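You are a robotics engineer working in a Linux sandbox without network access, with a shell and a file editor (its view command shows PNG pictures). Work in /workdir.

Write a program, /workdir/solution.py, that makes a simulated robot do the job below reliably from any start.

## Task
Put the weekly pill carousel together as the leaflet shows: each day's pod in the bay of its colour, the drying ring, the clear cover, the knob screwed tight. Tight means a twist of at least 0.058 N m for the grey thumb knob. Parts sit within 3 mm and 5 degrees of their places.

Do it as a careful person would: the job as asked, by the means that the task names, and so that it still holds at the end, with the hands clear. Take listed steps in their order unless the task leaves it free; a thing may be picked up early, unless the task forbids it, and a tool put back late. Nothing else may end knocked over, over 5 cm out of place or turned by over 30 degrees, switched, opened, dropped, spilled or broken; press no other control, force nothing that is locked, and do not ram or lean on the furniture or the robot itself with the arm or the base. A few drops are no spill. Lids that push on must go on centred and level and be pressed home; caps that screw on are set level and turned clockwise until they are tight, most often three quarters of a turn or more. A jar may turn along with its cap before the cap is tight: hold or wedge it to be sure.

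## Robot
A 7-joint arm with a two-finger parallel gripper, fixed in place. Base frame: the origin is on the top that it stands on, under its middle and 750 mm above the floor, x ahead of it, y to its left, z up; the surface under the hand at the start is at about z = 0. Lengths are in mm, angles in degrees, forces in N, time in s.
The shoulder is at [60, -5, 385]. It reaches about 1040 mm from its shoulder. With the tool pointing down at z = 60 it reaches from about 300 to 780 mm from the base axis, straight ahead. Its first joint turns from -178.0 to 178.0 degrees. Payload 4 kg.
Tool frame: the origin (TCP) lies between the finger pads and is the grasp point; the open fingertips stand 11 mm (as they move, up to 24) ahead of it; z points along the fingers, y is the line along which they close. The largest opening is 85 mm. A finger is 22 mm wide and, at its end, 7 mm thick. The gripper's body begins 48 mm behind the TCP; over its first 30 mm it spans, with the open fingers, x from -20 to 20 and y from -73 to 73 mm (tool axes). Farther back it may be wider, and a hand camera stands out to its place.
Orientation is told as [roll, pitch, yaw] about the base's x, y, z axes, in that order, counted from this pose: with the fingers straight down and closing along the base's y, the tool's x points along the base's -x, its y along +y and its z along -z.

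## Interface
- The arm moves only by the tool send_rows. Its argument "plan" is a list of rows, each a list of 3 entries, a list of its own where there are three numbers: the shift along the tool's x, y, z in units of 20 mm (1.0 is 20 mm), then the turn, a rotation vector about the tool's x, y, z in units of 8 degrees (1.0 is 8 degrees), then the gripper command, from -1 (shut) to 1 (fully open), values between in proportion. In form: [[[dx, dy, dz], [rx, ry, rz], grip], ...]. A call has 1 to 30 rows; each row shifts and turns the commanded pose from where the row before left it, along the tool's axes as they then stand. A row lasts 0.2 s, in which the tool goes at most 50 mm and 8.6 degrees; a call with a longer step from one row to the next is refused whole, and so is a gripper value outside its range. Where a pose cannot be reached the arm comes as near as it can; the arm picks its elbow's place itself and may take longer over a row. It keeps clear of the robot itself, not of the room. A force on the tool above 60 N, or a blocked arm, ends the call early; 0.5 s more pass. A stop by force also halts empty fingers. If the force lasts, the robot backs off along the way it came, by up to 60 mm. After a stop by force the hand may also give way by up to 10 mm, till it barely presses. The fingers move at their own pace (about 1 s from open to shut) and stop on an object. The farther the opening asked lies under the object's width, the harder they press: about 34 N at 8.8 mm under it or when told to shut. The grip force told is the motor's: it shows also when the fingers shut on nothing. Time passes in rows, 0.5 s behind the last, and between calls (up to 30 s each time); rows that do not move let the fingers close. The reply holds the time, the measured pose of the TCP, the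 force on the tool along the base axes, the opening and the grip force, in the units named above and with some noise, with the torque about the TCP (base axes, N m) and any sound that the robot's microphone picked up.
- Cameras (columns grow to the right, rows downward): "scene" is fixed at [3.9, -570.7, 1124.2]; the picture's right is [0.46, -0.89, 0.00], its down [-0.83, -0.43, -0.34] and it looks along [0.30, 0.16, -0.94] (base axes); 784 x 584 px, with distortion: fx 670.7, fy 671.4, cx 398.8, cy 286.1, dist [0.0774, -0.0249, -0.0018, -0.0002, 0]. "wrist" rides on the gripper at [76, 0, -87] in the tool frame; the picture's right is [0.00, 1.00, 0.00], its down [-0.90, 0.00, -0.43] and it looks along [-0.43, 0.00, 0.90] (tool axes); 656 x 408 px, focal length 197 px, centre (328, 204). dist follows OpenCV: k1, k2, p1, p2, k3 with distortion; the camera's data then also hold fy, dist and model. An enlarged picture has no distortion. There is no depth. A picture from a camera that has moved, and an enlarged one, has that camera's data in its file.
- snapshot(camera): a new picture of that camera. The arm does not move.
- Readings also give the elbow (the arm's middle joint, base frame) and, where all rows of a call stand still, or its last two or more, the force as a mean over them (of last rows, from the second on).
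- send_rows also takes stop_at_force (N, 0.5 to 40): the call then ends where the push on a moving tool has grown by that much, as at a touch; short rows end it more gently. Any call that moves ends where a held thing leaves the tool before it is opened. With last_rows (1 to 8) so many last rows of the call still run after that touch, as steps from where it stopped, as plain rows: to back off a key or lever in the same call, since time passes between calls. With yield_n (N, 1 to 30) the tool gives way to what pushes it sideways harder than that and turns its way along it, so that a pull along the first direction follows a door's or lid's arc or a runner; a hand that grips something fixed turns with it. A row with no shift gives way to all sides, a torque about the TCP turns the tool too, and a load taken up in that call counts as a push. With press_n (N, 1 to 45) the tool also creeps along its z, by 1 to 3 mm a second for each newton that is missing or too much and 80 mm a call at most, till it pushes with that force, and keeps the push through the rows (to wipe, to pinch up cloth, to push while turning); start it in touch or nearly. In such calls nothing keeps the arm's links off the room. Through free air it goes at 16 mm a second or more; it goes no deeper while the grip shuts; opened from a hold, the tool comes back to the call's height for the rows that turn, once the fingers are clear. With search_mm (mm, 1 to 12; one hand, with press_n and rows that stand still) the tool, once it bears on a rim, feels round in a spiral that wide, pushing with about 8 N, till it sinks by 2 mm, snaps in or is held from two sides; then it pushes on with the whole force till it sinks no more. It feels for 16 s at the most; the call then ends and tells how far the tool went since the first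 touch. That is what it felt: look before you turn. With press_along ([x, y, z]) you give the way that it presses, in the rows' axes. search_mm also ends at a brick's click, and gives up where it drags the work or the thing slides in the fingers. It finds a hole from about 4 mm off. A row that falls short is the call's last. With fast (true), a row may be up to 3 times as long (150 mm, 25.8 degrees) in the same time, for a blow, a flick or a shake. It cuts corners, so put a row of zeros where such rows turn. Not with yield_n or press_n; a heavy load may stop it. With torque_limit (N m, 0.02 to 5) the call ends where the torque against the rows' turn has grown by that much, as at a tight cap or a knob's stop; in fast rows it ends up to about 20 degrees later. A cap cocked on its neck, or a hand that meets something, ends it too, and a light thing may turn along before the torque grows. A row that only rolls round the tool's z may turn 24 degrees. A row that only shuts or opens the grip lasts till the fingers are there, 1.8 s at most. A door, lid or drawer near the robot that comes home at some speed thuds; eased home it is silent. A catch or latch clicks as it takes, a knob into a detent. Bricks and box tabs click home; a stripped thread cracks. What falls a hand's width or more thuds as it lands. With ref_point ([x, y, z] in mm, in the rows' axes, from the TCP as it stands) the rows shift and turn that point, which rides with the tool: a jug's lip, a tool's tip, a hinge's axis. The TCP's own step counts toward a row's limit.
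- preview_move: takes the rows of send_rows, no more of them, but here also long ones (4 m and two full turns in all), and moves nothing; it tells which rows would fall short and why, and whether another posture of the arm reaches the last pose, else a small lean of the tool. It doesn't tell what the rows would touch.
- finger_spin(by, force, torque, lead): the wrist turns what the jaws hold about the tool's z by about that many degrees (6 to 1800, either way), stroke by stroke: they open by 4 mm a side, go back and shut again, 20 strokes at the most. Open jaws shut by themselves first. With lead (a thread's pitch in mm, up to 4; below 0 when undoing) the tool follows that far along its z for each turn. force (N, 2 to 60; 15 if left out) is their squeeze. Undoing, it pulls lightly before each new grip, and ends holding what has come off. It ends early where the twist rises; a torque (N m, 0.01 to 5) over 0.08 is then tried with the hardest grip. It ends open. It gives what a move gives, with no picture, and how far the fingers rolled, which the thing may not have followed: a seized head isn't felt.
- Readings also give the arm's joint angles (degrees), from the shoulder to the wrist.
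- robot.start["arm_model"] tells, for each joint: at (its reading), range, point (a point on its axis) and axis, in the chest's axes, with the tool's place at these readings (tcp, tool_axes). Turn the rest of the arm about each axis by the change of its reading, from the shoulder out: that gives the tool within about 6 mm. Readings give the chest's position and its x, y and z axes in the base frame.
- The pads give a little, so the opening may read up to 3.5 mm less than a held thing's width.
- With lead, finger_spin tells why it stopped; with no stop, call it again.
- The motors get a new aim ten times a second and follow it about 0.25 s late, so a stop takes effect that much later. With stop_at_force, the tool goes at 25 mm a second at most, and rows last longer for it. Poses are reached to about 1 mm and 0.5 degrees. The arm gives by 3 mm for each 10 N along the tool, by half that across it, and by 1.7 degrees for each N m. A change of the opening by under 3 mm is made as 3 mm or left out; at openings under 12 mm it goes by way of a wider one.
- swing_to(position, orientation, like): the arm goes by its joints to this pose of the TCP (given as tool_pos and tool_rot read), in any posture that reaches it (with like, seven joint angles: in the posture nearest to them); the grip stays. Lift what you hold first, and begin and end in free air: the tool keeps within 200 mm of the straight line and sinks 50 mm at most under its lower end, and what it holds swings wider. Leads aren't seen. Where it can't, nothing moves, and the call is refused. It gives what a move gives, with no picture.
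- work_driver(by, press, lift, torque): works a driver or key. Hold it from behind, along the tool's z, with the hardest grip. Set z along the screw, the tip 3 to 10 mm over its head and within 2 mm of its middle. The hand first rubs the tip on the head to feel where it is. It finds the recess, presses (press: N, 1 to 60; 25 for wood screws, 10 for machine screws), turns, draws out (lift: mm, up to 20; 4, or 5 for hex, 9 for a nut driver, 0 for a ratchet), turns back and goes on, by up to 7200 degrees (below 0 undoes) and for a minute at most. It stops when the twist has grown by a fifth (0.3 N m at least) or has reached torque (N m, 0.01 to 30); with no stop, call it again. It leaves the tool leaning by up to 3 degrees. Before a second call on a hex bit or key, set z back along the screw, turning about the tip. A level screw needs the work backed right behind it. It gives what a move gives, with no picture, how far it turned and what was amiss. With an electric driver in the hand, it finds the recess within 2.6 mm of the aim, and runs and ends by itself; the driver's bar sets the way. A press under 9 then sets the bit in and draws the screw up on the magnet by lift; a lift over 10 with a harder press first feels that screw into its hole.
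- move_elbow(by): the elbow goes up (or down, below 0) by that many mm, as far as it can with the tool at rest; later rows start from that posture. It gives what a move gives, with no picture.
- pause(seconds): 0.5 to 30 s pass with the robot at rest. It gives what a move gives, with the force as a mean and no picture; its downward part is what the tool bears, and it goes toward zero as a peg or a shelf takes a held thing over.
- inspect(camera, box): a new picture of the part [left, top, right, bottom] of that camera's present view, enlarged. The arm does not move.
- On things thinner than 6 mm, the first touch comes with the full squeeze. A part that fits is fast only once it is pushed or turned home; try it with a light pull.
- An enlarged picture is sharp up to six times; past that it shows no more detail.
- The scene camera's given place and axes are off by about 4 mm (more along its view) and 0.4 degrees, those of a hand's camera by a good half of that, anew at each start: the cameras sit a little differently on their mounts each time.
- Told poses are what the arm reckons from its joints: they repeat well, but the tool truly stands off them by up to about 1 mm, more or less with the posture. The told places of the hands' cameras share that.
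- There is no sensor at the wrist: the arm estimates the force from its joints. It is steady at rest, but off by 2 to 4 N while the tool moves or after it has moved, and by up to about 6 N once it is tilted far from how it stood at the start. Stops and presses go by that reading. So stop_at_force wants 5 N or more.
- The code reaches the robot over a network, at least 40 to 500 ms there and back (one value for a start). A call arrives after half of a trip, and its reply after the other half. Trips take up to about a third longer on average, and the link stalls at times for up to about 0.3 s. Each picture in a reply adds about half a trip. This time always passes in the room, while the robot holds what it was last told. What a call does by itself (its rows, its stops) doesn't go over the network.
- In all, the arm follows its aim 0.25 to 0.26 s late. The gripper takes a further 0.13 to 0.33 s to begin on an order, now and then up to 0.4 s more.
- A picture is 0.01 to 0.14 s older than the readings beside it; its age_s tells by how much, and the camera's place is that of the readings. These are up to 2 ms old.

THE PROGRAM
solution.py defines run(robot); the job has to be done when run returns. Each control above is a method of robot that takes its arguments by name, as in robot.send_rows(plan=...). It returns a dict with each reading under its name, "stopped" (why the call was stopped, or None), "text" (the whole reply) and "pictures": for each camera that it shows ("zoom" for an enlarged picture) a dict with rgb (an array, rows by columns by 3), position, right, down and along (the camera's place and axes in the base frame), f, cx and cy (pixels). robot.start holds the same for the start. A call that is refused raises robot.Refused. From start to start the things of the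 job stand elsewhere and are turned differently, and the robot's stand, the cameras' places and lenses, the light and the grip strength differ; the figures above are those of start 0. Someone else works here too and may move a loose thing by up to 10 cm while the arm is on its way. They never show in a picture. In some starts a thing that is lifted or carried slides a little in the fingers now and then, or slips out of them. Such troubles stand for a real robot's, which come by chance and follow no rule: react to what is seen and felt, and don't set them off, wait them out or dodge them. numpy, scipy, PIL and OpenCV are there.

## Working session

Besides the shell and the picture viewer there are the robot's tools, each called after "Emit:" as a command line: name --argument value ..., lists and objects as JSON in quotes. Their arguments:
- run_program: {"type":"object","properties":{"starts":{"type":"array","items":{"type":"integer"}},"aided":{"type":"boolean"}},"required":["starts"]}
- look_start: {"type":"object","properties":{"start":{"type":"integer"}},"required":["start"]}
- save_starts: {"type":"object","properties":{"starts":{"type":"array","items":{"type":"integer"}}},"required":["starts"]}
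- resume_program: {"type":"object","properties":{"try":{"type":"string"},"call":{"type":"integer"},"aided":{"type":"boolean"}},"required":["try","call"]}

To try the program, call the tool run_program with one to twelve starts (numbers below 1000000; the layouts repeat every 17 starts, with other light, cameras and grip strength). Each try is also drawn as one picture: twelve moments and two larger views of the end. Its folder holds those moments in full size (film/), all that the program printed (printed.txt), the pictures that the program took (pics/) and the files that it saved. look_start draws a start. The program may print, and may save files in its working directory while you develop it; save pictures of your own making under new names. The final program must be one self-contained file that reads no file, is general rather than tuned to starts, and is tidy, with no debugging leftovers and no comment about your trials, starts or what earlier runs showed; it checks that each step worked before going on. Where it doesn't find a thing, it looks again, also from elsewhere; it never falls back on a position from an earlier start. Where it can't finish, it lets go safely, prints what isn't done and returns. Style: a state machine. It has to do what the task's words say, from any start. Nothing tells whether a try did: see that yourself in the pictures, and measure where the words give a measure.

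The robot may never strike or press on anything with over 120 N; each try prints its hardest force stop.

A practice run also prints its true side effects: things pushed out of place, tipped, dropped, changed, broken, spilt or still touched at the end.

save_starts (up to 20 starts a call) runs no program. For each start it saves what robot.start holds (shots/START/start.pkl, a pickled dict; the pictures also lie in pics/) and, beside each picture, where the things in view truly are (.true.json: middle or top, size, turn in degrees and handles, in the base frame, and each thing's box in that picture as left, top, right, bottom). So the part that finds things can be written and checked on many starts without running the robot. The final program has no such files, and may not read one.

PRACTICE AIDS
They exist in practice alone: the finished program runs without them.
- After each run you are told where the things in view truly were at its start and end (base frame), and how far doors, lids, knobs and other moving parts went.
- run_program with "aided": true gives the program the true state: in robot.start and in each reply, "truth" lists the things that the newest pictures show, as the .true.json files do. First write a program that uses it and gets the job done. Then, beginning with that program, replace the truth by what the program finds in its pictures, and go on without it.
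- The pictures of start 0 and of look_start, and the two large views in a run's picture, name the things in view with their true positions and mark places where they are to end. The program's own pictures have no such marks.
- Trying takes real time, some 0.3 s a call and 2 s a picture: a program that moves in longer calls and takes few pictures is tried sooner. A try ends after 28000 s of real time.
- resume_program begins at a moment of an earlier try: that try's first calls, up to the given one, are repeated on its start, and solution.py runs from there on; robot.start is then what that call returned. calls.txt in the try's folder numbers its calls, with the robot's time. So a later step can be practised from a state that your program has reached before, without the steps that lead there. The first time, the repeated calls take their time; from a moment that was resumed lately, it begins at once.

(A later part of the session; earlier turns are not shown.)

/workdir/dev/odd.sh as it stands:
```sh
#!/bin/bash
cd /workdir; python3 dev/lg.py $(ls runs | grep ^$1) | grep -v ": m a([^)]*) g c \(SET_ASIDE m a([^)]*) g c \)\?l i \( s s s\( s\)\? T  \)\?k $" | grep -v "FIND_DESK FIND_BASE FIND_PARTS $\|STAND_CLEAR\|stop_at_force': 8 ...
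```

Emit:
run_program --starts '[3010,3014,3016,3017,3021,3020,3037,3013,3022,3024,3025,3011]' --aided true

```text
start 3010: the program ran to its end; ended at 924 s after 479 calls; force stops 0; side effects: none; picture: runs/026_start3010/film.png
truly, at the start (base frame, mm): pill carousel base middle [464.0, 352.0, 40.0], turned 0.0 degrees; monday pod middle [105.0, 386.0, 22.0], turned 179.0 degrees; tuesday pod middle [314.0, 261.0, 26.0], turned 119.0 degrees; wednesday pod middle [563.0, 82.0, 17.0], turned 48.0 degrees; thursday pod middle [109.0, 309.0, 23.0], turned -177.0 degrees; friday pod middle [301.0, 516.0, 17.0], turned -128.0 degrees; saturday pod middle [397.0, 124.0, 17.0], turned 147.0 degrees; sunday pod middle [198.0, 529.0, 17.0], turned 5.0 degrees; drying ring middle [506.0, 175.0, 12.0], turned 146.0 degrees; clear cover middle [805.0, 377.0, 31.0], turned -110.0 degrees; grey thumb knob middle [767.0, 161.0, 18.0], turned 169.0 degrees; pod board middle [220.0, 335.0, 5.0], turned 0.0 degrees
truly, at the end (base frame, mm): pill carousel base middle [463.0, 352.0, 40.0], turned 0.0 degrees; monday pod middle [462.0, 303.0, 31.0], turned -90.0 degrees; tuesday pod middle [423.0, 322.0, 31.0], turned -142.0 degrees; wednesday pod middle [414.0, 363.0, 31.0], turned 166.0 degrees; thursday pod middle [442.0, 397.0, 31.0], turned 115.0 degrees; friday pod middle [485.0, 398.0, 31.0], turned 64.0 degrees; saturday pod middle [512.0, 363.0, 31.0], turned 12.0 degrees; sunday pod middle [502.0, 321.0, 31.0], turned -38.0 degrees; drying ring middle [462.0, 352.0, 37.0], turned 155.0 degrees; clear cover middle [463.0, 352.0, 48.0], turned -90.0 degrees; grey thumb knob middle [463.0, 352.0, 80.0], turned -145.0 degrees; pod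 board middle [220.0, 335.0, 5.0], turned 0.0 degrees; upper organiser drawer middle [248.0, 660.0, 67.0], slid to 0.0 (shut 0.0, open 130.0); desk organiser middle [330.0, 663.0, 55.0], turned 0.0 degrees; lower organiser drawer middle [248.0, 659.0, 17.0], slid to 1.5 (shut 0.0, open 130.0); carousel leaflet middle [701.0, 610.0, 134.0], turned 0.0 degrees
truly, parts that move: upper organiser drawer slides from 0 (shut) to 130 (open) mm: 0 at the start, 0 to 0 on the way, 0 at the end; lower organiser drawer slides from 0 (shut) to 130 (open) mm: 1.5 at the start, 1.5 to 1.5 on the way, 1.5 at the end; binder clip jaw turns from 0 (shut) to 40 (open) degrees: -0 at the start, -0 to -0 on the way, -0 at the end

start 3014: the program ran to its end; ended at 863 s after 511 calls; force stops 0; side effects: none; picture: runs/026_start3014/film.png
truly, at the start (base frame, mm): pill carousel base middle [499.0, 345.0, 40.0], turned 10.0 degrees; monday pod middle [177.0, 427.0, 26.0], turned 144.0 degrees; tuesday pod middle [128.0, 313.0, 26.0], turned 23.0 degrees; wednesday pod middle [913.0, 206.0, 26.0], turned -53.0 degrees; thursday pod middle [381.0, 481.0, 17.0], turned -89.0 degrees; friday pod middle [401.0, 79.0, 17.0], turned -157.0 degrees; saturday pod middle [351.0, 370.0, 22.0], turned 123.0 degrees; sunday pod middle [398.0, 188.0, 17.0], turned -89.0 degrees; drying ring middle [492.0, 183.0, 12.0], turned -104.0 degrees; clear cover middle [729.0, 399.0, 30.0], turned 93.0 degrees; grey thumb knob middle [568.0, 196.0, 9.0], turned 34.0 degrees; pod board middle [229.0, 324.0, 5.0], turned -2.0 degrees; upper organiser drawer middle [248.0, 660.0, 67.0], slid to 0.0 (shut 0.0, open 130.0); clear tape middle [64.0, 296.0, 9.0]; desk organiser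 middle [330.0, 663.0, 55.0], turned 0.0 degrees
truly, at the end (base frame, mm): pill carousel base middle [499.0, 344.0, 40.0], turned 10.0 degrees; monday pod middle [507.0, 295.0, 31.0], turned -80.0 degrees; tuesday pod middle [466.0, 307.0, 31.0], turned -131.0 degrees; wednesday pod middle [449.0, 346.0, 31.0], turned 177.0 degrees; thursday pod middle [470.0, 384.0, 31.0], turned 126.0 degrees; friday pod middle [512.0, 392.0, 31.0], turned 74.0 degrees; saturday pod middle [545.0, 363.0, 31.0], turned 23.0 degrees; sunday pod middle [543.0, 321.0, 31.0], turned -28.0 degrees; drying ring middle [500.0, 344.0, 37.0], turned -112.0 degrees; clear cover middle [499.0, 344.0, 48.0], turned 62.0 degrees; grey thumb knob middle [499.0, 344.0, 80.0], turned 53.0 degrees; upper organiser drawer middle [248.0, 660.0, 67.0], slid to 0.0 (shut 0.0, open 130.0); desk organiser middle [330.0, 663.0, 55.0], turned 0.0 degrees; pod board middle [229.0, 324.0, 5.0], turned -2.0 degrees; lower organiser drawer middle [248.0, 659.0, 17.0], slid to 1.5 (shut 0.0, open 130.0); carousel leaflet middle [709.0, 629.0, 134.0], turned 0.0 degrees
truly, parts that move: upper organiser drawer slides from 0 (shut) to 130 (open) mm: 0 at the start, 0 to 0 on the way, 0 at the end; lower organiser drawer slides from 0 (shut) to 130 (open) mm: 1.5 at the start, 1.5 to 1.5 on the way, 1.5 at the end

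start 3016: the program ran to its end; ended at 1024 s after 583 calls; force stops 0; side effects: none; picture: runs/026_start3016/film.png
truly, at the start (base frame, mm): pill carousel base middle [634.0, -131.0, 40.0], turned -47.0 degrees; monday pod middle [340.0, -166.0, 17.0], turned -62.0 degrees; tuesday pod middle [568.0, 178.0, 17.0], turned 31.0 degrees; wednesday pod middle [642.0, -300.0, 17.0], turned 135.0 degrees; thursday pod middle [381.0, 11.0, 26.0], turned 60.0 degrees; friday pod middle [462.0, -325.0, 17.0], turned 28.0 degrees; saturday pod middle [413.0, 158.0, 17.0], turned -167.0 degrees; sunday pod middle [545.0, 1.0, 26.0], turned -174.0 degrees; drying ring middle [547.0, -375.0, 12.0], turned 162.0 degrees; clear cover middle [930.0, -397.0, 31.0], turned -161.0 degrees; grey thumb knob middle [594.0, -463.0, 9.0], turned -61.0 degrees; pod board middle [433.0, 4.0, 5.0], turned -45.0 degrees; clear tape middle [290.0, 128.0, 9.0]
truly, at the end (base frame, mm): pill carousel base middle [634.0, -129.0, 40.0], turned -49.0 degrees; monday pod middle [597.0, -162.0, 31.0], turned -139.0 degrees; tuesday pod middle [586.0, -121.0, 31.0], turned 170.0 degrees; wednesday pod middle [611.0, -85.0, 31.0], turned 119.0 degrees; thursday pod middle [654.0, -83.0, 31.0], turned 66.0 degrees; friday pod middle [682.0, -116.0, 31.0], turned 16.0 degrees; saturday pod middle [674.0, -159.0, 31.0], turned -36.0 degrees; sunday pod middle [637.0, -179.0, 31.0], turned -88.0 degrees; drying ring middle [634.0, -129.0, 37.0], turned 163.0 degrees; clear cover middle [634.0, -129.0, 48.0], turned 133.0 degrees; grey thumb knob middle [634.0, -129.0, 80.0], turned -18.0 degrees; upper organiser drawer middle [678.0, 256.0, 67.0], slid to 0.0 (shut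 0.0, open 130.0); desk organiser middle [737.0, 200.0, 55.0], turned -45.0 degrees; pod board middle [433.0, 4.0, 5.0], turned -45.0 degrees; lower organiser drawer middle [677.0, 255.0, 17.0], slid to 1.5 (shut 0.0, open 130.0); carousel leaflet middle [966.0, -91.0, 134.0], turned -46.0 degrees
truly, parts that move: upper organiser drawer slides from 0 (shut) to 130 (open) mm: 0 at the start, 0 to 0 on the way, 0 at the end; lower organiser drawer slides from 0 (shut) to 130 (open) mm: 1.5 at the start, 1.5 to 1.5 on the way, 1.5 at the end; binder clip jaw turns from 0 (shut) to 40 (open) degrees: -0 at the start, -0 to -0 on the way, -0 at the end

start 3017: the program ran to its end; ended at 948 s after 512 calls; force stops 0; side effects: none; picture: runs/026_start3017/film.png
truly, at the start (base frame, mm): pill carousel base middle [491.0, 401.0, 40.0], turned -25.0 degrees; monday pod middle [333.0, 507.0, 17.0], turned -17.0 degrees; tuesday pod middle [496.0, 235.0, 17.0], turned -160.0 degrees; wednesday pod middle [501.0, 135.0, 17.0], turned -5.0 degrees; thursday pod middle [357.0, 123.0, 17.0], turned -123.0 degrees; friday pod middle [176.0, 128.0, 17.0], turned 17.0 degrees; saturday pod middle [289.0, 399.0, 26.0], turned -20.0 degrees; sunday pod middle [103.0, 442.0, 22.0], turned -34.0 degrees; drying ring middle [689.0, 30.0, 12.0], turned 162.0 degrees; clear cover middle [750.0, 411.0, 31.0], turned 9.0 degrees; grey thumb knob middle [584.0, 231.0, 9.0], turned -40.0 degrees; upper organiser drawer middle [248.0, 660.0, 67.0], slid to 0.0 (shut 0.0, open 130.0); pod board middle [214.0, 348.0, 5.0], turned -4.0 degrees; desk organiser middle [330.0, 663.0, 55.0], turned 0.0 degrees; lower organiser drawer middle [248.0, 659.0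, 17.0], slid to 1.5 (shut 0.0, open 130.0); clear tape middle [64.0, 296.0, 9.0]
truly, at the end (base frame, mm): pill carousel base middle [491.0, 401.0, 40.0], turned -26.0 degrees; monday pod middle [468.0, 356.0, 31.0], turned -116.0 degrees; tuesday pod middle [442.0, 391.0, 31.0], turned -167.0 degrees; wednesday pod middle [452.0, 432.0, 31.0], turned 141.0 degrees; thursday pod middle [492.0, 451.0, 31.0], turned 90.0 degrees; friday pod middle [530.0, 432.0, 31.0], turned 38.0 degrees; saturday pod middle [540.0, 390.0, 31.0], turned -13.0 degrees; sunday pod middle [512.0, 356.0, 31.0], turned -64.0 degrees; drying ring middle [491.0, 402.0, 37.0], turned -134.0 degrees; clear cover middle [491.0, 401.0, 48.0], turned 20.0 degrees; grey thumb knob middle [491.0, 401.0, 80.0], turned -16.0 degrees; desk organiser middle [330.0, 663.0, 55.0], turned 0.0 degrees; upper organiser drawer middle [248.0, 660.0, 67.0], slid to 0.0 (shut 0.0, open 130.0); lower organiser drawer middle [248.0, 659.0, 17.0], slid to 1.5 (shut 0.0, open 130.0); pod board middle [214.0, 348.0, 5.0], turned -4.0 degrees; carousel leaflet middle [680.0, 628.0, 134.0], turned 0.0 degrees
truly, parts that move: upper organiser drawer slides from 0 (shut) to 130 (open) mm: 0 at the start, 0 to 0 on the way, 0 at the end; lower organiser drawer slides from 0 (shut) to 130 (open) mm: 1.5 at the start, 1.5 to 1.5 on the way, 1.5 at the end; binder clip jaw turns from 0 (shut) to 40 (open) degrees: -0 at the start, -0 to -0 on the way, -0 at the end

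start 3021: the program ran to its end; ended at 879 s after 507 calls; force stops 0; side effects: none; picture: runs/026_start3021/film.png
truly, at the start (base frame, mm): pill carousel base middle [474.0, 394.0, 40.0], turned 19.0 degrees; monday pod middle [242.0, 515.0, 17.0], turned -49.0 degrees; tuesday pod middle [527.0, 244.0, 17.0], turned -167.0 degrees; wednesday pod middle [646.0, 154.0, 17.0], turned -25.0 degrees; thursday pod middle [99.0, 432.0, 23.0], turned -119.0 degrees; friday pod middle [370.0, 94.0, 17.0], turned 87.0 degrees; saturday pod middle [319.0, 218.0, 26.0], turned -73.0 degrees; sunday pod middle [175.0, 325.0, 26.0], turned -57.0 degrees; drying ring middle [649.0, 360.0, 17.0], turned -100.0 degrees; clear cover middle [901.0, 209.0, 29.0], turned 111.0 degrees; grey thumb knob middle [746.0, 159.0, 18.0], turned -120.0 degrees; binder clip middle [928.0, 250.0, 398.0], turned 80.0 degrees
truly, at the end (base frame, mm): pill carousel base middle [540.0, 428.0, 40.0], turned 17.0 degrees; monday pod middle [555.0, 381.0, 31.0], turned -73.0 degrees; tuesday pod middle [513.0, 386.0, 31.0], turned -125.0 degrees; wednesday pod middle [490.0, 425.0, 31.0], turned -176.0 degrees; thursday pod middle [505.0, 464.0, 31.0], turned 133.0 degrees; friday pod middle [547.0, 477.0, 31.0], turned 82.0 degrees; saturday pod middle [583.0, 453.0, 31.0], turned 30.0 degrees; sunday pod middle [586.0, 410.0, 31.0], turned -22.0 degrees; drying ring middle [539.0, 427.0, 37.0], turned -133.0 degrees; clear cover middle [540.0, 428.0, 48.0], turned 125.0 degrees; grey thumb knob middle [540.0, 428.0, 80.0], turned -115.0 degrees; desk organiser middle [330.0, 663.0, 55.0], turned 0.0 degrees; upper organiser drawer middle [248.0, 660.0, 67.0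], slid to 0.0 (shut 0.0, open 130.0); lower organiser drawer middle [248.0, 659.0, 17.0], slid to 1.5 (shut 0.0, open 130.0); pod board middle [224.0, 326.0, 5.0], turned 3.0 degrees; carousel leaflet middle [687.0, 620.0, 134.0], turned -1.0 degrees
truly, parts that move: upper organiser drawer slides from 0 (shut) to 130 (open) mm: 0 at the start, 0 to 0 on the way, 0 at the end; lower organiser drawer slides from 0 (shut) to 130 (open) mm: 1.5 at the start, 1.5 to 1.5 on the way, 1.5 at the end; binder clip jaw turns from 0 (shut) to 40 (open) degrees: -0 at the start, -0 to -0 on the way, -0 at the end

start 3020: the program ran to its end; ended at 981 s after 490 calls; force stops 0; side effects: none; picture: runs/026_start3020/film.png
truly, at the start (base frame, mm): pill carousel base middle [337.0, 118.0, 40.0], turned -90.0 degrees; monday pod middle [511.0, 269.0, 17.0], turned -152.0 degrees; tuesday pod middle [377.0, 477.0, 26.0], turned -70.0 degrees; wednesday pod middle [157.0, 69.0, 17.0], turned 29.0 degrees; thursday pod middle [339.0, 253.0, 17.0], turned 16.0 degrees; friday pod middle [206.0, 205.0, 17.0], turned -4.0 degrees; saturday pod middle [190.0, 324.0, 26.0], turned -159.0 degrees; sunday pod middle [299.0, 448.0, 26.0], turned -144.0 degrees; drying ring middle [164.0, -227.0, 21.0], turned 62.0 degrees; clear cover middle [386.0, -195.0, 31.0], turned -118.0 degrees; grey thumb knob middle [252.0, -353.0, 9.0], turned -28.0 degrees; pod board middle [306.0, 387.0, 5.0], turned -80.0 degrees; clear tape middle [296.0, 536.0, 9.0]; white plastic pouch middle [297.0, 602.0, 6.0]
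truly, at the end (base frame, mm): pill carousel base middle [337.0, 118.0, 40.0], turned -90.0 degrees; monday pod middle [288.0, 118.0, 31.0], turned -179.0 degrees; tuesday pod middle [306.0, 158.0, 31.0], turned 129.0 degrees; wednesday pod middle [348.0, 166.0, 31.0], turned 78.0 degrees; thursday pod middle [382.0, 140.0, 31.0], turned 26.0 degrees; friday pod middle [382.0, 97.0, 31.0], turned -25.0 degrees; saturday pod middle [349.0, 69.0, 31.0], turned -77.0 degrees; sunday pod middle [307.0, 78.0, 31.0], turned -128.0 degrees; drying ring middle [338.0, 118.0, 37.0], turned 53.0 degrees; clear cover middle [337.0, 118.0, 48.0], turned -129.0 degrees; grey thumb knob middle [337.0, 118.0, 80.0], turned 39.0 degrees; carousel leaflet middle [618.0, -95.0, 134.0], turned -89.0 degrees; cover board middle [307.0, -191.0, 5.0], turned -83.0 degrees; pod board middle [306.0, 387.0, 5.0], turned -80.0 degrees; binder clip middle [250.0, -328.0, 398.0], turned -10.0 degrees; binder clip jaw middle [249.0, -335.0, 406.0], turned to -0.0 degrees (shut 0.0, open 40.0)
truly, parts that move: upper organiser drawer slides from 0 (shut) to 130 (open) mm: 0 at the start, 0 to 0 on the way, 0 at the end; lower organiser drawer slides from 0 (shut) to 130 (open) mm: 1.5 at the start, 1.5 to 1.5 on the way, 1.5 at the end; binder clip jaw turns from 0 (shut) to 40 (open) degrees: -0 at the start, -0 to -0 on the way, -0 at the end

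start 3037: the program ran to its end; ended at 1160 s after 627 calls; force stops 0; side effects: none; picture: runs/026_start3037/film.png
truly, at the start (base frame, mm): pill carousel base middle [337.0, 118.0, 40.0], turned -90.0 degrees; monday pod middle [511.0, 269.0, 17.0], turned -152.0 degrees; tuesday pod middle [377.0, 477.0, 26.0], turned -70.0 degrees; wednesday pod middle [157.0, 69.0, 17.0], turned 29.0 degrees; thursday pod middle [339.0, 253.0, 17.0], turned 16.0 degrees; friday pod middle [206.0, 205.0, 17.0], turned -4.0 degrees; saturday pod middle [190.0, 324.0, 26.0], turned -159.0 degrees; sunday pod middle [299.0, 448.0, 26.0], turned -144.0 degrees; drying ring middle [164.0, -227.0, 21.0], turned 62.0 degrees; clear cover middle [386.0, -195.0, 31.0], turned -118.0 degrees; grey thumb knob middle [252.0, -353.0, 9.0], turned -28.0 degrees; carousel leaflet middle [618.0, -95.0, 134.0], turned -89.0 degrees; cover board middle [307.0, -191.0, 5.0], turned -83.0 degrees; desk organiser middle [663.0, 270.0, 55.0], turned -90.0 degrees
truly, at the end (base frame, mm): pill carousel base middle [337.0, 118.0, 40.0], turned -90.0 degrees; monday pod middle [287.0, 119.0, 31.0], turned -180.0 degrees; tuesday pod middle [306.0, 158.0, 31.0], turned 129.0 degrees; wednesday pod middle [347.0, 167.0, 31.0], turned 77.0 degrees; thursday pod middle [382.0, 140.0, 31.0], turned 26.0 degrees; friday pod middle [382.0, 97.0, 31.0], turned -25.0 degrees; saturday pod middle [348.0, 70.0, 31.0], turned -77.0 degrees; sunday pod middle [306.0, 79.0, 31.0], turned -129.0 degrees; drying ring middle [337.0, 119.0, 37.0], turned 86.0 degrees; clear cover middle [337.0, 119.0, 48.0], turned -129.0 degrees; grey thumb knob middle [337.0, 118.0, 80.0],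 turned -3.0 degrees; carousel leaflet middle [618.0, -94.0, 134.0], turned -89.0 degrees; desk organiser middle [663.0, 270.0, 55.0], turned -90.0 degrees; upper organiser drawer middle [660.0, 352.0, 67.0], slid to 0.0 (shut 0.0, open 130.0); cover board middle [307.0, -191.0, 5.0], turned -83.0 degrees; pod board middle [306.0, 387.0, 5.0], turned -80.0 degrees
truly, parts that move: upper organiser drawer slides from 0 (shut) to 130 (open) mm: 0 at the start, 0 to 0 on the way, 0 at the end; lower organiser drawer slides from 0 (shut) to 130 (open) mm: 1.5 at the start, 1.5 to 1.5 on the way, 1.5 at the end

start 3013: the program ran to its end; ended at 801 s after 490 calls; force stops 0; side effects: none; picture: runs/026_start3013/film.png
truly, at the start (base frame, mm): pill carousel base middle [485.0, 389.0, 40.0], turned -10.0 degrees; monday pod middle [143.0, 572.0, 17.0], turned 89.0 degrees; tuesday pod middle [179.0, 318.0, 26.0], turned -152.0 degrees; wednesday pod middle [720.0, 444.0, 26.0], turned 134.0 degrees; thursday pod middle [198.0, 471.0, 26.0], turned 0.0 degrees; friday pod middle [195.0, 208.0, 17.0], turned 71.0 degrees; saturday pod middle [558.0, 235.0, 17.0], turned 0.0 degrees; sunday pod middle [453.0, 194.0, 17.0], turned 8.0 degrees; drying ring middle [674.0, 106.0, 12.0], turned 28.0 degrees; clear cover middle [916.0, 365.0, 31.0], turned 155.0 degrees; grey thumb knob middle [646.0, 376.0, 9.0], turned -8.0 degrees; pod board middle [236.0, 370.0, 5.0], turned 3.0 degrees; upper organiser drawer middle [248.0, 660.0, 67.0], slid to 0.0 (shut 0.0, open 130.0); clear tape middle [64.0, 296.0, 9.0]; desk organiser middle [330.0, 663.0, 55.0], turned 0.0 degrees; lower organiser drawer middle [248.0, 659.0, 17.0], slid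 to 1.5 (shut 0.0, open 130.0)
truly, at the end (base frame, mm): pill carousel base middle [484.0, 389.0, 40.0], turned -11.0 degrees; monday pod middle [475.0, 340.0, 31.0], turned -102.0 degrees; tuesday pod middle [440.0, 366.0, 31.0], turned -153.0 degrees; wednesday pod middle [439.0, 408.0, 31.0], turned 156.0 degrees; thursday pod middle [472.0, 437.0, 31.0], turned 105.0 degrees; friday pod middle [514.0, 429.0, 31.0], turned 53.0 degrees; saturday pod middle [535.0, 390.0, 31.0], turned 2.0 degrees; sunday pod middle [516.0, 351.0, 31.0], turned -50.0 degrees; drying ring middle [484.0, 388.0, 37.0], turned 35.0 degrees; clear cover middle [484.0, 389.0, 48.0], turned -117.0 degrees; grey thumb knob middle [484.0, 389.0, 80.0], turned -13.0 degrees; upper organiser drawer middle [248.0, 660.0, 67.0], slid to 0.0 (shut 0.0, open 130.0); desk organiser middle [330.0, 663.0, 55.0], turned 0.0 degrees; lower organiser drawer middle [248.0, 659.0, 17.0], slid to 1.5 (shut 0.0, open 130.0); pod board middle [236.0, 370.0, 5.0], turned 3.0 degrees; carousel leaflet middle [691.0, 624.0, 134.0], turned -2.0 degrees
truly, parts that move: upper organiser drawer slides from 0 (shut) to 130 (open) mm: 0 at the start, 0 to 0 on the way, 0 at the end; lower organiser drawer slides from 0 (shut) to 130 (open) mm: 1.5 at the start, 1.5 to 1.5 on the way, 1.5 at the end; binder clip jaw turns from 0 (shut) to 40 (open) degrees: -0 at the start, -0 to -0 on the way, -0 at the end

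start 3022: the program ran to its end; ended at 853 s after 468 calls; force stops 0; side effects: none; picture: runs/026_start3022/film.png
truly, at the start (base frame, mm): pill carousel base middle [351.0, -522.0, 40.0], turned -106.0 degrees; monday pod middle [388.0, -278.0, 26.0], turned 146.0 degrees; tuesday pod middle [96.0, -235.0, 17.0], turned 71.0 degrees; wednesday pod middle [137.0, -443.0, 17.0], turned 97.0 degrees; thursday pod middle [287.0, -317.0, 26.0], turned 94.0 degrees; friday pod middle [539.0, -169.0, 17.0], turned -129.0 degrees; saturday pod middle [72.0, -637.0, 17.0], turned -45.0 degrees; sunday pod middle [206.0, -289.0, 26.0], turned 60.0 degrees; drying ring middle [233.0, -751.0, 22.0], turned 158.0 degrees; clear cover middle [345.0, -797.0, 32.0], turned 61.0 degrees; grey thumb knob middle [-6.0, -731.0, 9.0], turned 149.0 degrees; pod board middle [285.0, -270.0, 5.0], turned -90.0 degrees
truly, at the end (base frame, mm): pill carousel base middle [351.0, -523.0, 40.0], turned -106.0 degrees; monday pod middle [303.0, -508.0, 31.0], turned 164.0 degrees; tuesday pod middle [332.0, -477.0, 31.0], turned 113.0 degrees; wednesday pod middle [376.0, -478.0, 31.0], turned 60.0 degrees; thursday pod middle [401.0, -514.0, 31.0], turned 10.0 degrees; friday pod middle [388.0, -556.0, 31.0], turned -42.0 degrees; saturday pod middle [349.0, -572.0, 31.0], turned -92.0 degrees; sunday pod middle [311.0, -552.0, 31.0], turned -145.0 degrees; drying ring middle [351.0, -522.0, 37.0], turned 170.0 degrees; clear cover middle [351.0, -523.0, 48.0], turned 65.0 degrees; grey thumb knob middle [351.0, -523.0, 80.0], turned -164.0 degrees; upper organiser drawer middle [610.0, -298.0, 67.0], slid to 0.0 (shut 0.0, open 130.0); desk organiser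 middle [613.0, -380.0, 55.0], turned -90.0 degrees; lower organiser drawer middle [609.0, -298.0, 17.0], slid to 1.5 (shut 0.0, open 130.0); pod board middle [285.0, -270.0, 5.0], turned -90.0 degrees; carousel leaflet middle [578.0, -730.0, 134.0], turned -90.0 degrees
truly, parts that move: upper organiser drawer slides from 0 (shut) to 130 (open) mm: 0 at the start, 0 to 0 on the way, 0 at the end; lower organiser drawer slides from 0 (shut) to 130 (open) mm: 1.5 at the start, 1.5 to 1.5 on the way, 1.5 at the end; binder clip jaw turns from 0 (shut) to 40 (open) degrees: -0 at the start, -0 to -0 on the way, -0 at the end

start 3024: the program ran to its end; ended at 1009 s after 501 calls; force stops 0; side effects: none; picture: runs/026_start3024/film.png
truly, at the start (base frame, mm): pill carousel base middle [490.0, 391.0, 40.0], turned -19.0 degrees; monday pod middle [41.0, 444.0, 17.0], turned -42.0 degrees; tuesday pod middle [249.0, 391.0, 26.0], turned 179.0 degrees; wednesday pod middle [652.0, 302.0, 22.0], turned -56.0 degrees; thursday pod middle [327.0, 518.0, 17.0], turned -128.0 degrees; friday pod middle [192.0, 201.0, 26.0], turned 78.0 degrees; saturday pod middle [433.0, 147.0, 17.0], turned -16.0 degrees; sunday pod middle [344.0, 98.0, 17.0], turned -131.0 degrees; drying ring middle [602.0, 215.0, 12.0], turned -120.0 degrees; clear cover middle [854.0, 339.0, 31.0], turned 11.0 degrees; grey thumb knob middle [609.0, 51.0, 9.0], turned -134.0 degrees; pod board middle [244.0, 305.0, 5.0], turned 1.0 degrees; clear tape middle [64.0, 296.0, 9.0]; upper organiser drawer middle [248.0, 660.0, 67.0], slid to 0.0 (shut 0.0, open 130.0); desk organiser middle [330.0, 663.0, 55.0], turned 0.0 degrees; lower organiser drawer middle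 [248.0, 659.0, 17.0], slid to 1.5 (shut 0.0, open 130.0)
truly, at the end (base frame, mm): pill carousel base middle [489.0, 391.0, 40.0], turned -20.0 degrees; monday pod middle [472.0, 345.0, 31.0], turned -109.0 degrees; tuesday pod middle [442.0, 375.0, 31.0], turned -162.0 degrees; wednesday pod middle [446.0, 418.0, 31.0], turned 147.0 degrees; thursday pod middle [483.0, 442.0, 31.0], turned 96.0 degrees; friday pod middle [525.0, 426.0, 31.0], turned 46.0 degrees; saturday pod middle [539.0, 385.0, 31.0], turned -8.0 degrees; sunday pod middle [514.0, 349.0, 31.0], turned -58.0 degrees; drying ring middle [490.0, 392.0, 37.0], turned -91.0 degrees; clear cover middle [489.0, 392.0, 48.0], turned 64.0 degrees; grey thumb knob middle [489.0, 391.0, 80.0], turned -74.0 degrees; desk organiser middle [330.0, 663.0, 55.0], turned 0.0 degrees; upper organiser drawer middle [248.0, 660.0, 67.0], slid to 0.0 (shut 0.0, open 130.0); pod board middle [244.0, 305.0, 5.0], turned 1.0 degrees; lower organiser drawer middle [248.0, 659.0, 17.0], slid to 1.5 (shut 0.0, open 130.0); carousel leaflet middle [715.0, 622.0, 134.0], turned 0.0 degrees
truly, parts that move: upper organiser drawer slides from 0 (shut) to 130 (open) mm: 0 at the start, 0 to 0 on the way, 0 at the end; lower organiser drawer slides from 0 (shut) to 130 (open) mm: 1.5 at the start, 1.5 to 1.5 on the way, 1.5 at the end; binder clip jaw turns from 0 (shut) to 40 (open) degrees: -0 at the start, -0 to -0 on the way, -0 at the end

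start 3025: the program ran to its end; ended at 722 s after 441 calls; force stops 0; side effects: none; picture: runs/026_start3025/film.png
truly, at the start (base frame, mm): pill carousel base middle [361.0, -507.0, 40.0], turned -102.0 degrees; monday pod middle [270.0, -340.0, 22.0], turned 128.0 degrees; tuesday pod middle [350.0, -332.0, 24.0], turned -170.0 degrees; wednesday pod middle [198.0, -567.0, 17.0], turned 39.0 degrees; thursday pod middle [512.0, -398.0, 17.0], turned -99.0 degrees; friday pod middle [505.0, -173.0, 17.0], turned 19.0 degrees; saturday pod middle [123.0, -207.0, 17.0], turned 60.0 degrees; sunday pod middle [365.0, -143.0, 26.0], turned -55.0 degrees; drying ring middle [364.0, -633.0, 17.0], turned 175.0 degrees; clear cover middle [382.0, -820.0, 32.0], turned -128.0 degrees; grey thumb knob middle [127.0, -664.0, 9.0], turned 0.0 degrees; upper organiser drawer middle [660.0, -248.0, 67.0], slid to 0.0 (shut 0.0, open 130.0); desk organiser middle [663.0, -330.0, 55.0], turned -90.0 degrees; pod board middle [335.0, -220.0, 5.0], turned -90.0 degrees; lower organiser drawer middle [659.0, -248.0, 17.0], slid to 1.5 (shut 0.0, open 130.0); clear tape middle [296.0, -64.0, 9.0]
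truly, at the end (base frame, mm): pill carousel base middle [361.0, -507.0, 40.0], turned -102.0 degrees; monday pod middle [313.0, -496.0, 31.0], turned 168.0 degrees; tuesday pod middle [339.0, -463.0, 31.0], turned 116.0 degrees; wednesday pod middle [382.0, -461.0, 31.0], turned 66.0 degrees; thursday pod middle [409.0, -495.0, 31.0], turned 15.0 degrees; friday pod middle [400.0, -537.0, 31.0], turned -37.0 degrees; saturday pod middle [362.0, -557.0, 31.0], turned -88.0 degrees; sunday pod middle [323.0, -539.0, 31.0], turned -140.0 degrees; drying ring middle [361.0, -507.0, 37.0], turned 164.0 degrees; clear cover middle [361.0, -507.0, 48.0], turned -121.0 degrees; grey thumb knob middle [361.0, -507.0, 80.0], turned -8.0 degrees; upper organiser drawer middle [660.0, -248.0, 67.0], slid to 0.0 (shut 0.0, open 130.0); desk organiser middle [663.0, -330.0, 55.0], turned -90.0 degrees; pod board middle [335.0, -220.0, 5.0], turned -90.0 degrees; lower organiser drawer middle [659.0, -248.0, 17.0], slid to 1.5 (shut 0.0, open 130.0); carousel leaflet middle [628.0, -680.0, 134.0], turned -90.0 degrees
truly, parts that move: upper organiser drawer slides from 0 (shut) to 130 (open) mm: 0 at the start, 0 to 0 on the way, 0 at the end; lower organiser drawer slides from 0 (shut) to 130 (open) mm: 1.5 at the start, 1.5 to 1.5 on the way, 1.5 at the end; binder clip jaw turns from 0 (shut) to 40 (open) degrees: -0 at the start, -0 to -0 on the way, -0 at the end

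start 3011: the program ran to its end; ended at 794 s after 452 calls; force stops 0; side effects: none; picture: runs/026_start3011/film.png
truly, at the start (base frame, mm): pill carousel base middle [644.0, -143.0, 40.0], turned -48.0 degrees; monday pod middle [588.0, 39.0, 23.0], turned -127.0 degrees; tuesday pod middle [379.0, 60.0, 26.0], turned -37.0 degrees; wednesday pod middle [511.0, -323.0, 17.0], turned -9.0 degrees; thursday pod middle [459.0, 5.0, 26.0], turned -63.0 degrees; friday pod middle [604.0, 135.0, 17.0], turned 133.0 degrees; saturday pod middle [524.0, -205.0, 17.0], turned 46.0 degrees; sunday pod middle [218.0, -18.0, 17.0], turned 175.0 degrees; drying ring middle [724.0, -317.0, 22.0], turned -169.0 degrees; clear cover middle [761.0, -522.0, 27.0], turned -41.0 degrees; grey thumb knob middle [593.0, -396.0, 9.0], turned 10.0 degrees; pod board middle [428.0, 46.0, 5.0], turned -45.0 degrees; clear tape middle [290.0, 128.0, 9.0]; upper organiser drawer middle [678.0, 256.0, 67.0], slid to 0.0 (shut 0.0, open 130.0); white plastic pouch middle [243.0, 176.0, 6.0]; lower organiser drawer middle [676.0, 255.0, 17.0], slid to 1.5 (shut 0.0, open 130.0)
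truly, at the end (base frame, mm): pill carousel base middle [644.0, -143.0, 40.0], turned -49.0 degrees; monday pod middle [606.0, -176.0, 31.0], turned -139.0 degrees; tuesday pod middle [594.0, -134.0, 31.0], turned 170.0 degrees; wednesday pod middle [620.0, -99.0, 31.0], turned 118.0 degrees; thursday pod middle [663.0, -96.0, 31.0], turned 68.0 degrees; friday pod middle [691.0, -130.0, 31.0], turned 16.0 degrees; saturday pod middle [684.0, -172.0, 31.0], turned -35.0 degrees; sunday pod middle [646.0, -193.0, 31.0], turned -87.0 degrees; drying ring middle [644.0, -142.0, 37.0], turned -163.0 degrees; clear cover middle [643.0, -144.0, 48.0], turned -17.0 degrees; grey thumb knob middle [644.0, -143.0, 80.0], turned 15.0 degrees; desk organiser middle [737.0, 201.0, 55.0], turned -45.0 degrees; upper organiser drawer middle [678.0, 256.0, 67.0], slid to 0.0 (shut 0.0, open 130.0); lower organiser drawer middle [676.0, 255.0, 17.0], slid to 1.5 (shut 0.0, open 130.0); pod board middle [428.0, 46.0, 5.0], turned -45.0 degrees; carousel leaflet middle [960.0, -72.0, 134.0], turned -45.0 degrees
truly, parts that move: upper organiser drawer slides from 0 (shut) to 130 (open) mm: 0 at the start, 0 to 0 on the way, 0 at the end; lower organiser drawer slides from 0 (shut) to 130 (open) mm: 1.5 at the start, 1.5 to 1.5 on the way, 1.5 at the end; binder clip jaw turns from 0 (shut) to 40 (open) degrees: -0 at the start, -0 to -0 on the way, -0 at the end
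```

```bash
cd /workdir; dev/odd.sh 026 | grep -v "in_hand True\|measure True\|TRAVEL FAILED" | cut -c1-190 | head -70; for r in runs/026_*; do echo $r $(grep finger_spin $r/log.txt | tail -2 | sed -E "s/.*(\{'by[^}]*\}).*STOP (.{0,60}).* ([-0-9.]+)$/\1 \2 \3/" | tr '\n' '|' | cut -c1-330); done
```

```text
== 026_start3010
   L70 #135 send_rows {'stop_at_force': 8.0} pos[423.2, 322.4, 60.9] F[0.4, -2.2, 3.1] M[0.22, 0.13, 0.11] w45.6 STOP stopped in row 15: the force on the tool changed by as much as was asked
   L165 REFUSED swing_to it found no way there; nothing moved
   L167 REFUSED swing_to it found no way there; nothing moved
   L169 REFUSED swing_to it found no way there; nothing moved
== 026_start3011
== 026_start3013
   L58 confirm False q0.15/1 pic76
L47 164s cpu43 #108 Tuesday's : m a(t15,c40) g m a(t0,c18) g c l i k 
== 026_start3014
   L36 REFUSED swing_to it found no way there; nothing moved
   L38 REFUSED swing_to it found no way there; nothing moved
   L40 REFUSED swing_to it found no way there; nothing moved
   L42 REFUSED swing_to it found no way there; nothing moved
   L238 #368 swing_to {'position': [498.5105643098561, 344.8568660829301, 148.42800219666466]} pos[503.6, 268.0, 115.4] F[-1.5, 1.3, 0.2] M[0.15, -0.2, -0.15] w28.9 STOP the held thing left 
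   L244 seated False [-0.3 -0.5 -0.5] [ 0.1 5.8 -3.1] q0.67/1 pic214 [510.0, 247.0, 12.0] 0
   L252 examine [512.7 347.3 25. ] -> the drying ring c[504.2 359.5 31.8] yaw48 tilt90.4 ERR[ -5.8 112.5 19.8] tyaw-124.0 ttilt0 0.70 q0.75/11 pic223
L226 466s cpu78 #349 the drying: m a(t0,c4) g c LOST k m a(t0,c3) g c l i k 
== 026_start3016
   L34 #65 swing_to {'position': [608.37392598383, -87.49510233721554, 156.55589254896043]} pos[623.9, -122.1, 146.3] F[0.7, 1.5, 0.3] M[-0.03, -0.1, -0.1] w42.2 STOP the held thing left the
   L41 examine [609.7 -87.6 31. ] -> Wednesday's pod c[611.6 -71.4 46.3] yaw123 tilt12.1 ERR[-40.4 248.6 27.3] tyaw-124.0 ttilt90 0.69 q0.71/9 pic49
   L44 examine [ 652.4 -319.3 20.1] -> Wednesday's pod c[ 660.2 -332.4 27.7] yaw157 tilt70.6 ERR[ 8.2 -12.4 8.7] tyaw-124.0 ttilt90 0.77 q0.93/3 pic54
L22 78s cpu27 #45 Wednesday': m a(t0,c1) g c LOST k m a(t90,c5) g c SET_ASIDE m a(t0,c0) g c l i k 
   L108 #187 swing_to {'position': [585.4460825047, -123.86451055281036, 156.46440656705758]} pos[496.2, 205.1, 107.6] F[0.0, -0.9, 0.3] M[0.15, 0.06, -0.34] w43.2 STOP the held thing left t
L82 230s cpu65 #144 Tuesday's : m a(t15,c68) g c SET_ASIDE m a(t0,c1) g c LOST m FIND_AGAIN m a(t90,c5) g c SET_ASIDE m a(t0,c0) g c l i k 
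   L204 examine [229.9 236.5 25. ] -> the knob c[209. 227.6 15.7] yaw8 tilt30.4 ERR[-385. 690.6 6.7] tyaw-61.0 ttilt0 0.63 q0.66/4 pic190
== 026_start3017
   L28 confirm False q0.13/1 pic36
L22 74s cpu23 #39 Wednesday': m a(t15,c29) m a(t0,c1) g c l i k 
   L117 #191 swing_to {'position': [514.6426778946725, 357.95328031225415, 158.64142328724103]} pos[138.6, 449.9, 102.0] F[-2.2, 1.4, 1.3] M[-0.11, -0.21, 0.26] w42.4 STOP the held thing lef
L103 252s cpu45 #166 Sunday's p: m a(t15,c57) g c LOST m FIND_AGAIN m a(t0,c19) g c l i k 
   L190 #304 send_rows {'stop_at_force': 8.0} pos[389.3, 255.8, 30.1] F[-0.4, 1.8, 2.6] M[-0.07, 0.01, 0.48] w59.3 STOP stopped in row 28: the force on the tool changed by as much as was ask
== 026_start3020
== 026_start3021
   L5 base None q0.26/4 pic10 true[541.0, 428.0]17.0
   L6 base None q0.23/4 pic12 true[541.0, 428.0]17.0
   L7 base None q0.20/4 pic14 true[541.0, 428.0]17.0
   L8 base None q0.21/4 pic16 true[541.0, 428.0]17.0
   L9 calibrate False [0. 0. 0.] [0. 0. 0.]/10 white[100. 100. 100.]
L1 0s cpu0 #0 : FIND_DESK FIND_BASE FIND_BASE FIND_PARTS 
   L185 #308 swing_to {'position': [507.0065027837633, 464.2082250505425, 155.83685216858063]} pos[167.0, 453.0, 99.1] F[-0.2, 0.5, -0.1] M[-0.14, 0.04, 0.0] w42.0 STOP the held thing left t
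L173 401s cpu62 #289 Thursday's: m a(t0,c32) g c LOST m FIND_AGAIN m a(t90,c14) g c SET_ASIDE m a(t0,c33) g c l i k 
== 026_start3022
   L147 examine [341.9 -84.2 25. ] -> the knob c[335.4 -85.6 11.4] yaw-2 tilt8.2 ERR[341.4 645.4 2.4] tyaw149.0 ttilt0 0.62 q0.62/4 pic146
== 026_start3024
   L182 #299 swing_to {'position': [485.2551177994472, 439.98995927674775, 155.90500590682143]} pos[338.0, 492.1, 111.9] F[0.0, -0.2, 0.0] M[0.07, -0.08, -0.16] w42.2 STOP the held thing lef
L170 460s cpu62 #280 Thursday's: m a(t0,c1) g c LOST m FIND_AGAIN m a(t0,c0) g c l i k 
   L248 #399 swing_to {'position': [497.77112996608815, 386.13219554070974, 213.83515411826153]} pos[708.5, 374.2, 140.1] F[0.0, -0.5, -0.7] M[0.3, -0.07, -0.04] w28.5 STOP the held thing le
L236 613s cpu80 #380 the cover: m a(t30,c40) g c LOST m FIND_AGAIN m a(t15,c20) g c l i k 
== 026_start3025
== 026_start3037
   L38 #67 send_rows {'stop_at_force': 8.0} pos[94.2, 402.4, 31.2] F[-0.8, -0.5, 0.2] M[-0.05, 0.03, 0.06] w59.0 STOP stopped in row 28: the force on the tool changed by as much as was asked
   L108 #176 send_rows {'stop_at_force': 8.0} pos[108.6, 493.3, 39.4] F[-0.9, -1.1, 0.9] M[0.01, -0.01, -0.06] w45.7 STOP stopped in row 28: the force on the tool changed by as much as was a
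L87 236s cpu48 #145 Monday's p: m a(t44,c48) g c l i c SET_ASIDE m a(t30,c33) g c l i k 
   L155 #251 send_rows {'stop_at_force': 8.0} pos[308.8, 75.9, 60.4] F[-1.2, -1.3, -0.6] M[0.43, -0.13, 0.01] w45.7 STOP stopped in row 15: the force on the tool changed by as much as was as
   L164 measure False c[189.3 323.7 26.4] yaw-159 tilt0.5 ERR[-0.7 -0.3 0.4] tyaw-159.0 ttilt0 q0.00/0 pic160
   L169 measure False c[189.4 324.1 26.4] yaw-159 tilt0.4 ERR[-0.6 0.1 0.4] tyaw-159.0 ttilt0 q0.00/0 pic164
   L172 examine [204.4 272.2 25. ] -> the drying ring c[202.7 284.7 17.2] yaw5 tilt21.7 ERR[ 38.7 511.7 -3.8] tyaw62.0 ttilt0 0.62 q0.67/4 pic167
   L175 measure False c[189.3 324.4 26.5] yaw-159 tilt0.5 ERR[-0.7 0.4 0.5] tyaw-159.0 ttilt0 q0.00/0 pic169
   L180 measure False c[189.9 324. 25.6] yaw-159 tilt2.4 ERR[-0.1 -0. -0.4] tyaw-159.0 ttilt0 q0.00/0 pic184
L161 390s cpu67 #262 Saturday's: m FIND_AGAIN m FIND_AGAIN m FIND_AGAIN m FIND_AGAIN m a(t15,c46) g c l i k 
L306 812s cpu130 #526 the knob: m a(t44,c77) g c SET_ASIDE m a(t44,c70) g c SET_ASIDE m a(t0,c33) g c l i  s s s T  k 
runs/026_start3010 {'by': 720, 'force': 20, 'torque': 0.07, 'lead': 1.0} None 2.0|{'by': 15, 'force': 20, 'torque': 0.11, 'lead': 1.0} None 6.0|
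runs/026_start3011 {'by': 720, 'force': 20, 'torque': 0.07, 'lead': 1.0} None 2.0|{'by': 15, 'force': 20, 'torque': 0.11, 'lead': 1.0} None 1.0|
runs/026_start3013 {'by': 720, 'force': 20, 'torque': 0.07, 'lead': 1.0} None 685.0|{'by': 15, 'force': 20, 'torque': 0.11, 'lead': 1.0} None 1.0|
runs/026_start3014 {'by': 720, 'force': 20, 'torque': 0.07, 'lead': 1.0} None 684.0|{'by': 15, 'force': 20, 'torque': 0.11, 'lead': 1.0} None 1.0|
runs/026_start3016 {'by': 720, 'force': 20, 'torque': 0.07, 'lead': 1.0} None 684.0|{'by': 15, 'force': 20, 'torque': 0.11, 'lead': 1.0} None 1.0|
runs/026_start3017 {'by': 720, 'force': 20, 'torque': 0.07, 'lead': 1.0} None 2.0|{'by': 15, 'force': 20, 'torque': 0.11, 'lead': 1.0} None 1.0|
runs/026_start3020 {'by': 720, 'force': 20, 'torque': 0.07, 'lead': 1.0} None 682.0|{'by': 15, 'force': 20, 'torque': 0.11, 'lead': 1.0} None 0.0|
runs/026_start3021 {'by': 720, 'force': 20, 'torque': 0.07, 'lead': 1.0} None 683.0|{'by': 15, 'force': 20, 'torque': 0.11, 'lead': 1.0} None 0.0|
runs/026_start3022 {'by': 720, 'force': 20, 'torque': 0.07, 'lead': 1.0} None 2.0|{'by': 15, 'force': 20, 'torque': 0.11, 'lead': 1.0} None 1.0|
runs/026_start3024 {'by': 720, 'force': 20, 'torque': 0.07, 'lead': 1.0} None 1.0|{'by': 15, 'force': 20, 'torque': 0.11, 'lead': 1.0} None 0.0|
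runs/026_start3025 {'by': 720, 'force': 20, 'torque': 0.07, 'lead': 1.0} None 682.0|{'by': 15, 'force': 20, 'torque': 0.11, 'lead': 1.0} None 1.0|
runs/026_start3037 {'by': 720, 'force': 20, 'torque': 0.07, 'lead': 1.0} None 688.0|{'by': 15, 'force': 20, 'torque': 0.11, 'lead': 1.0} None 1.0|
```

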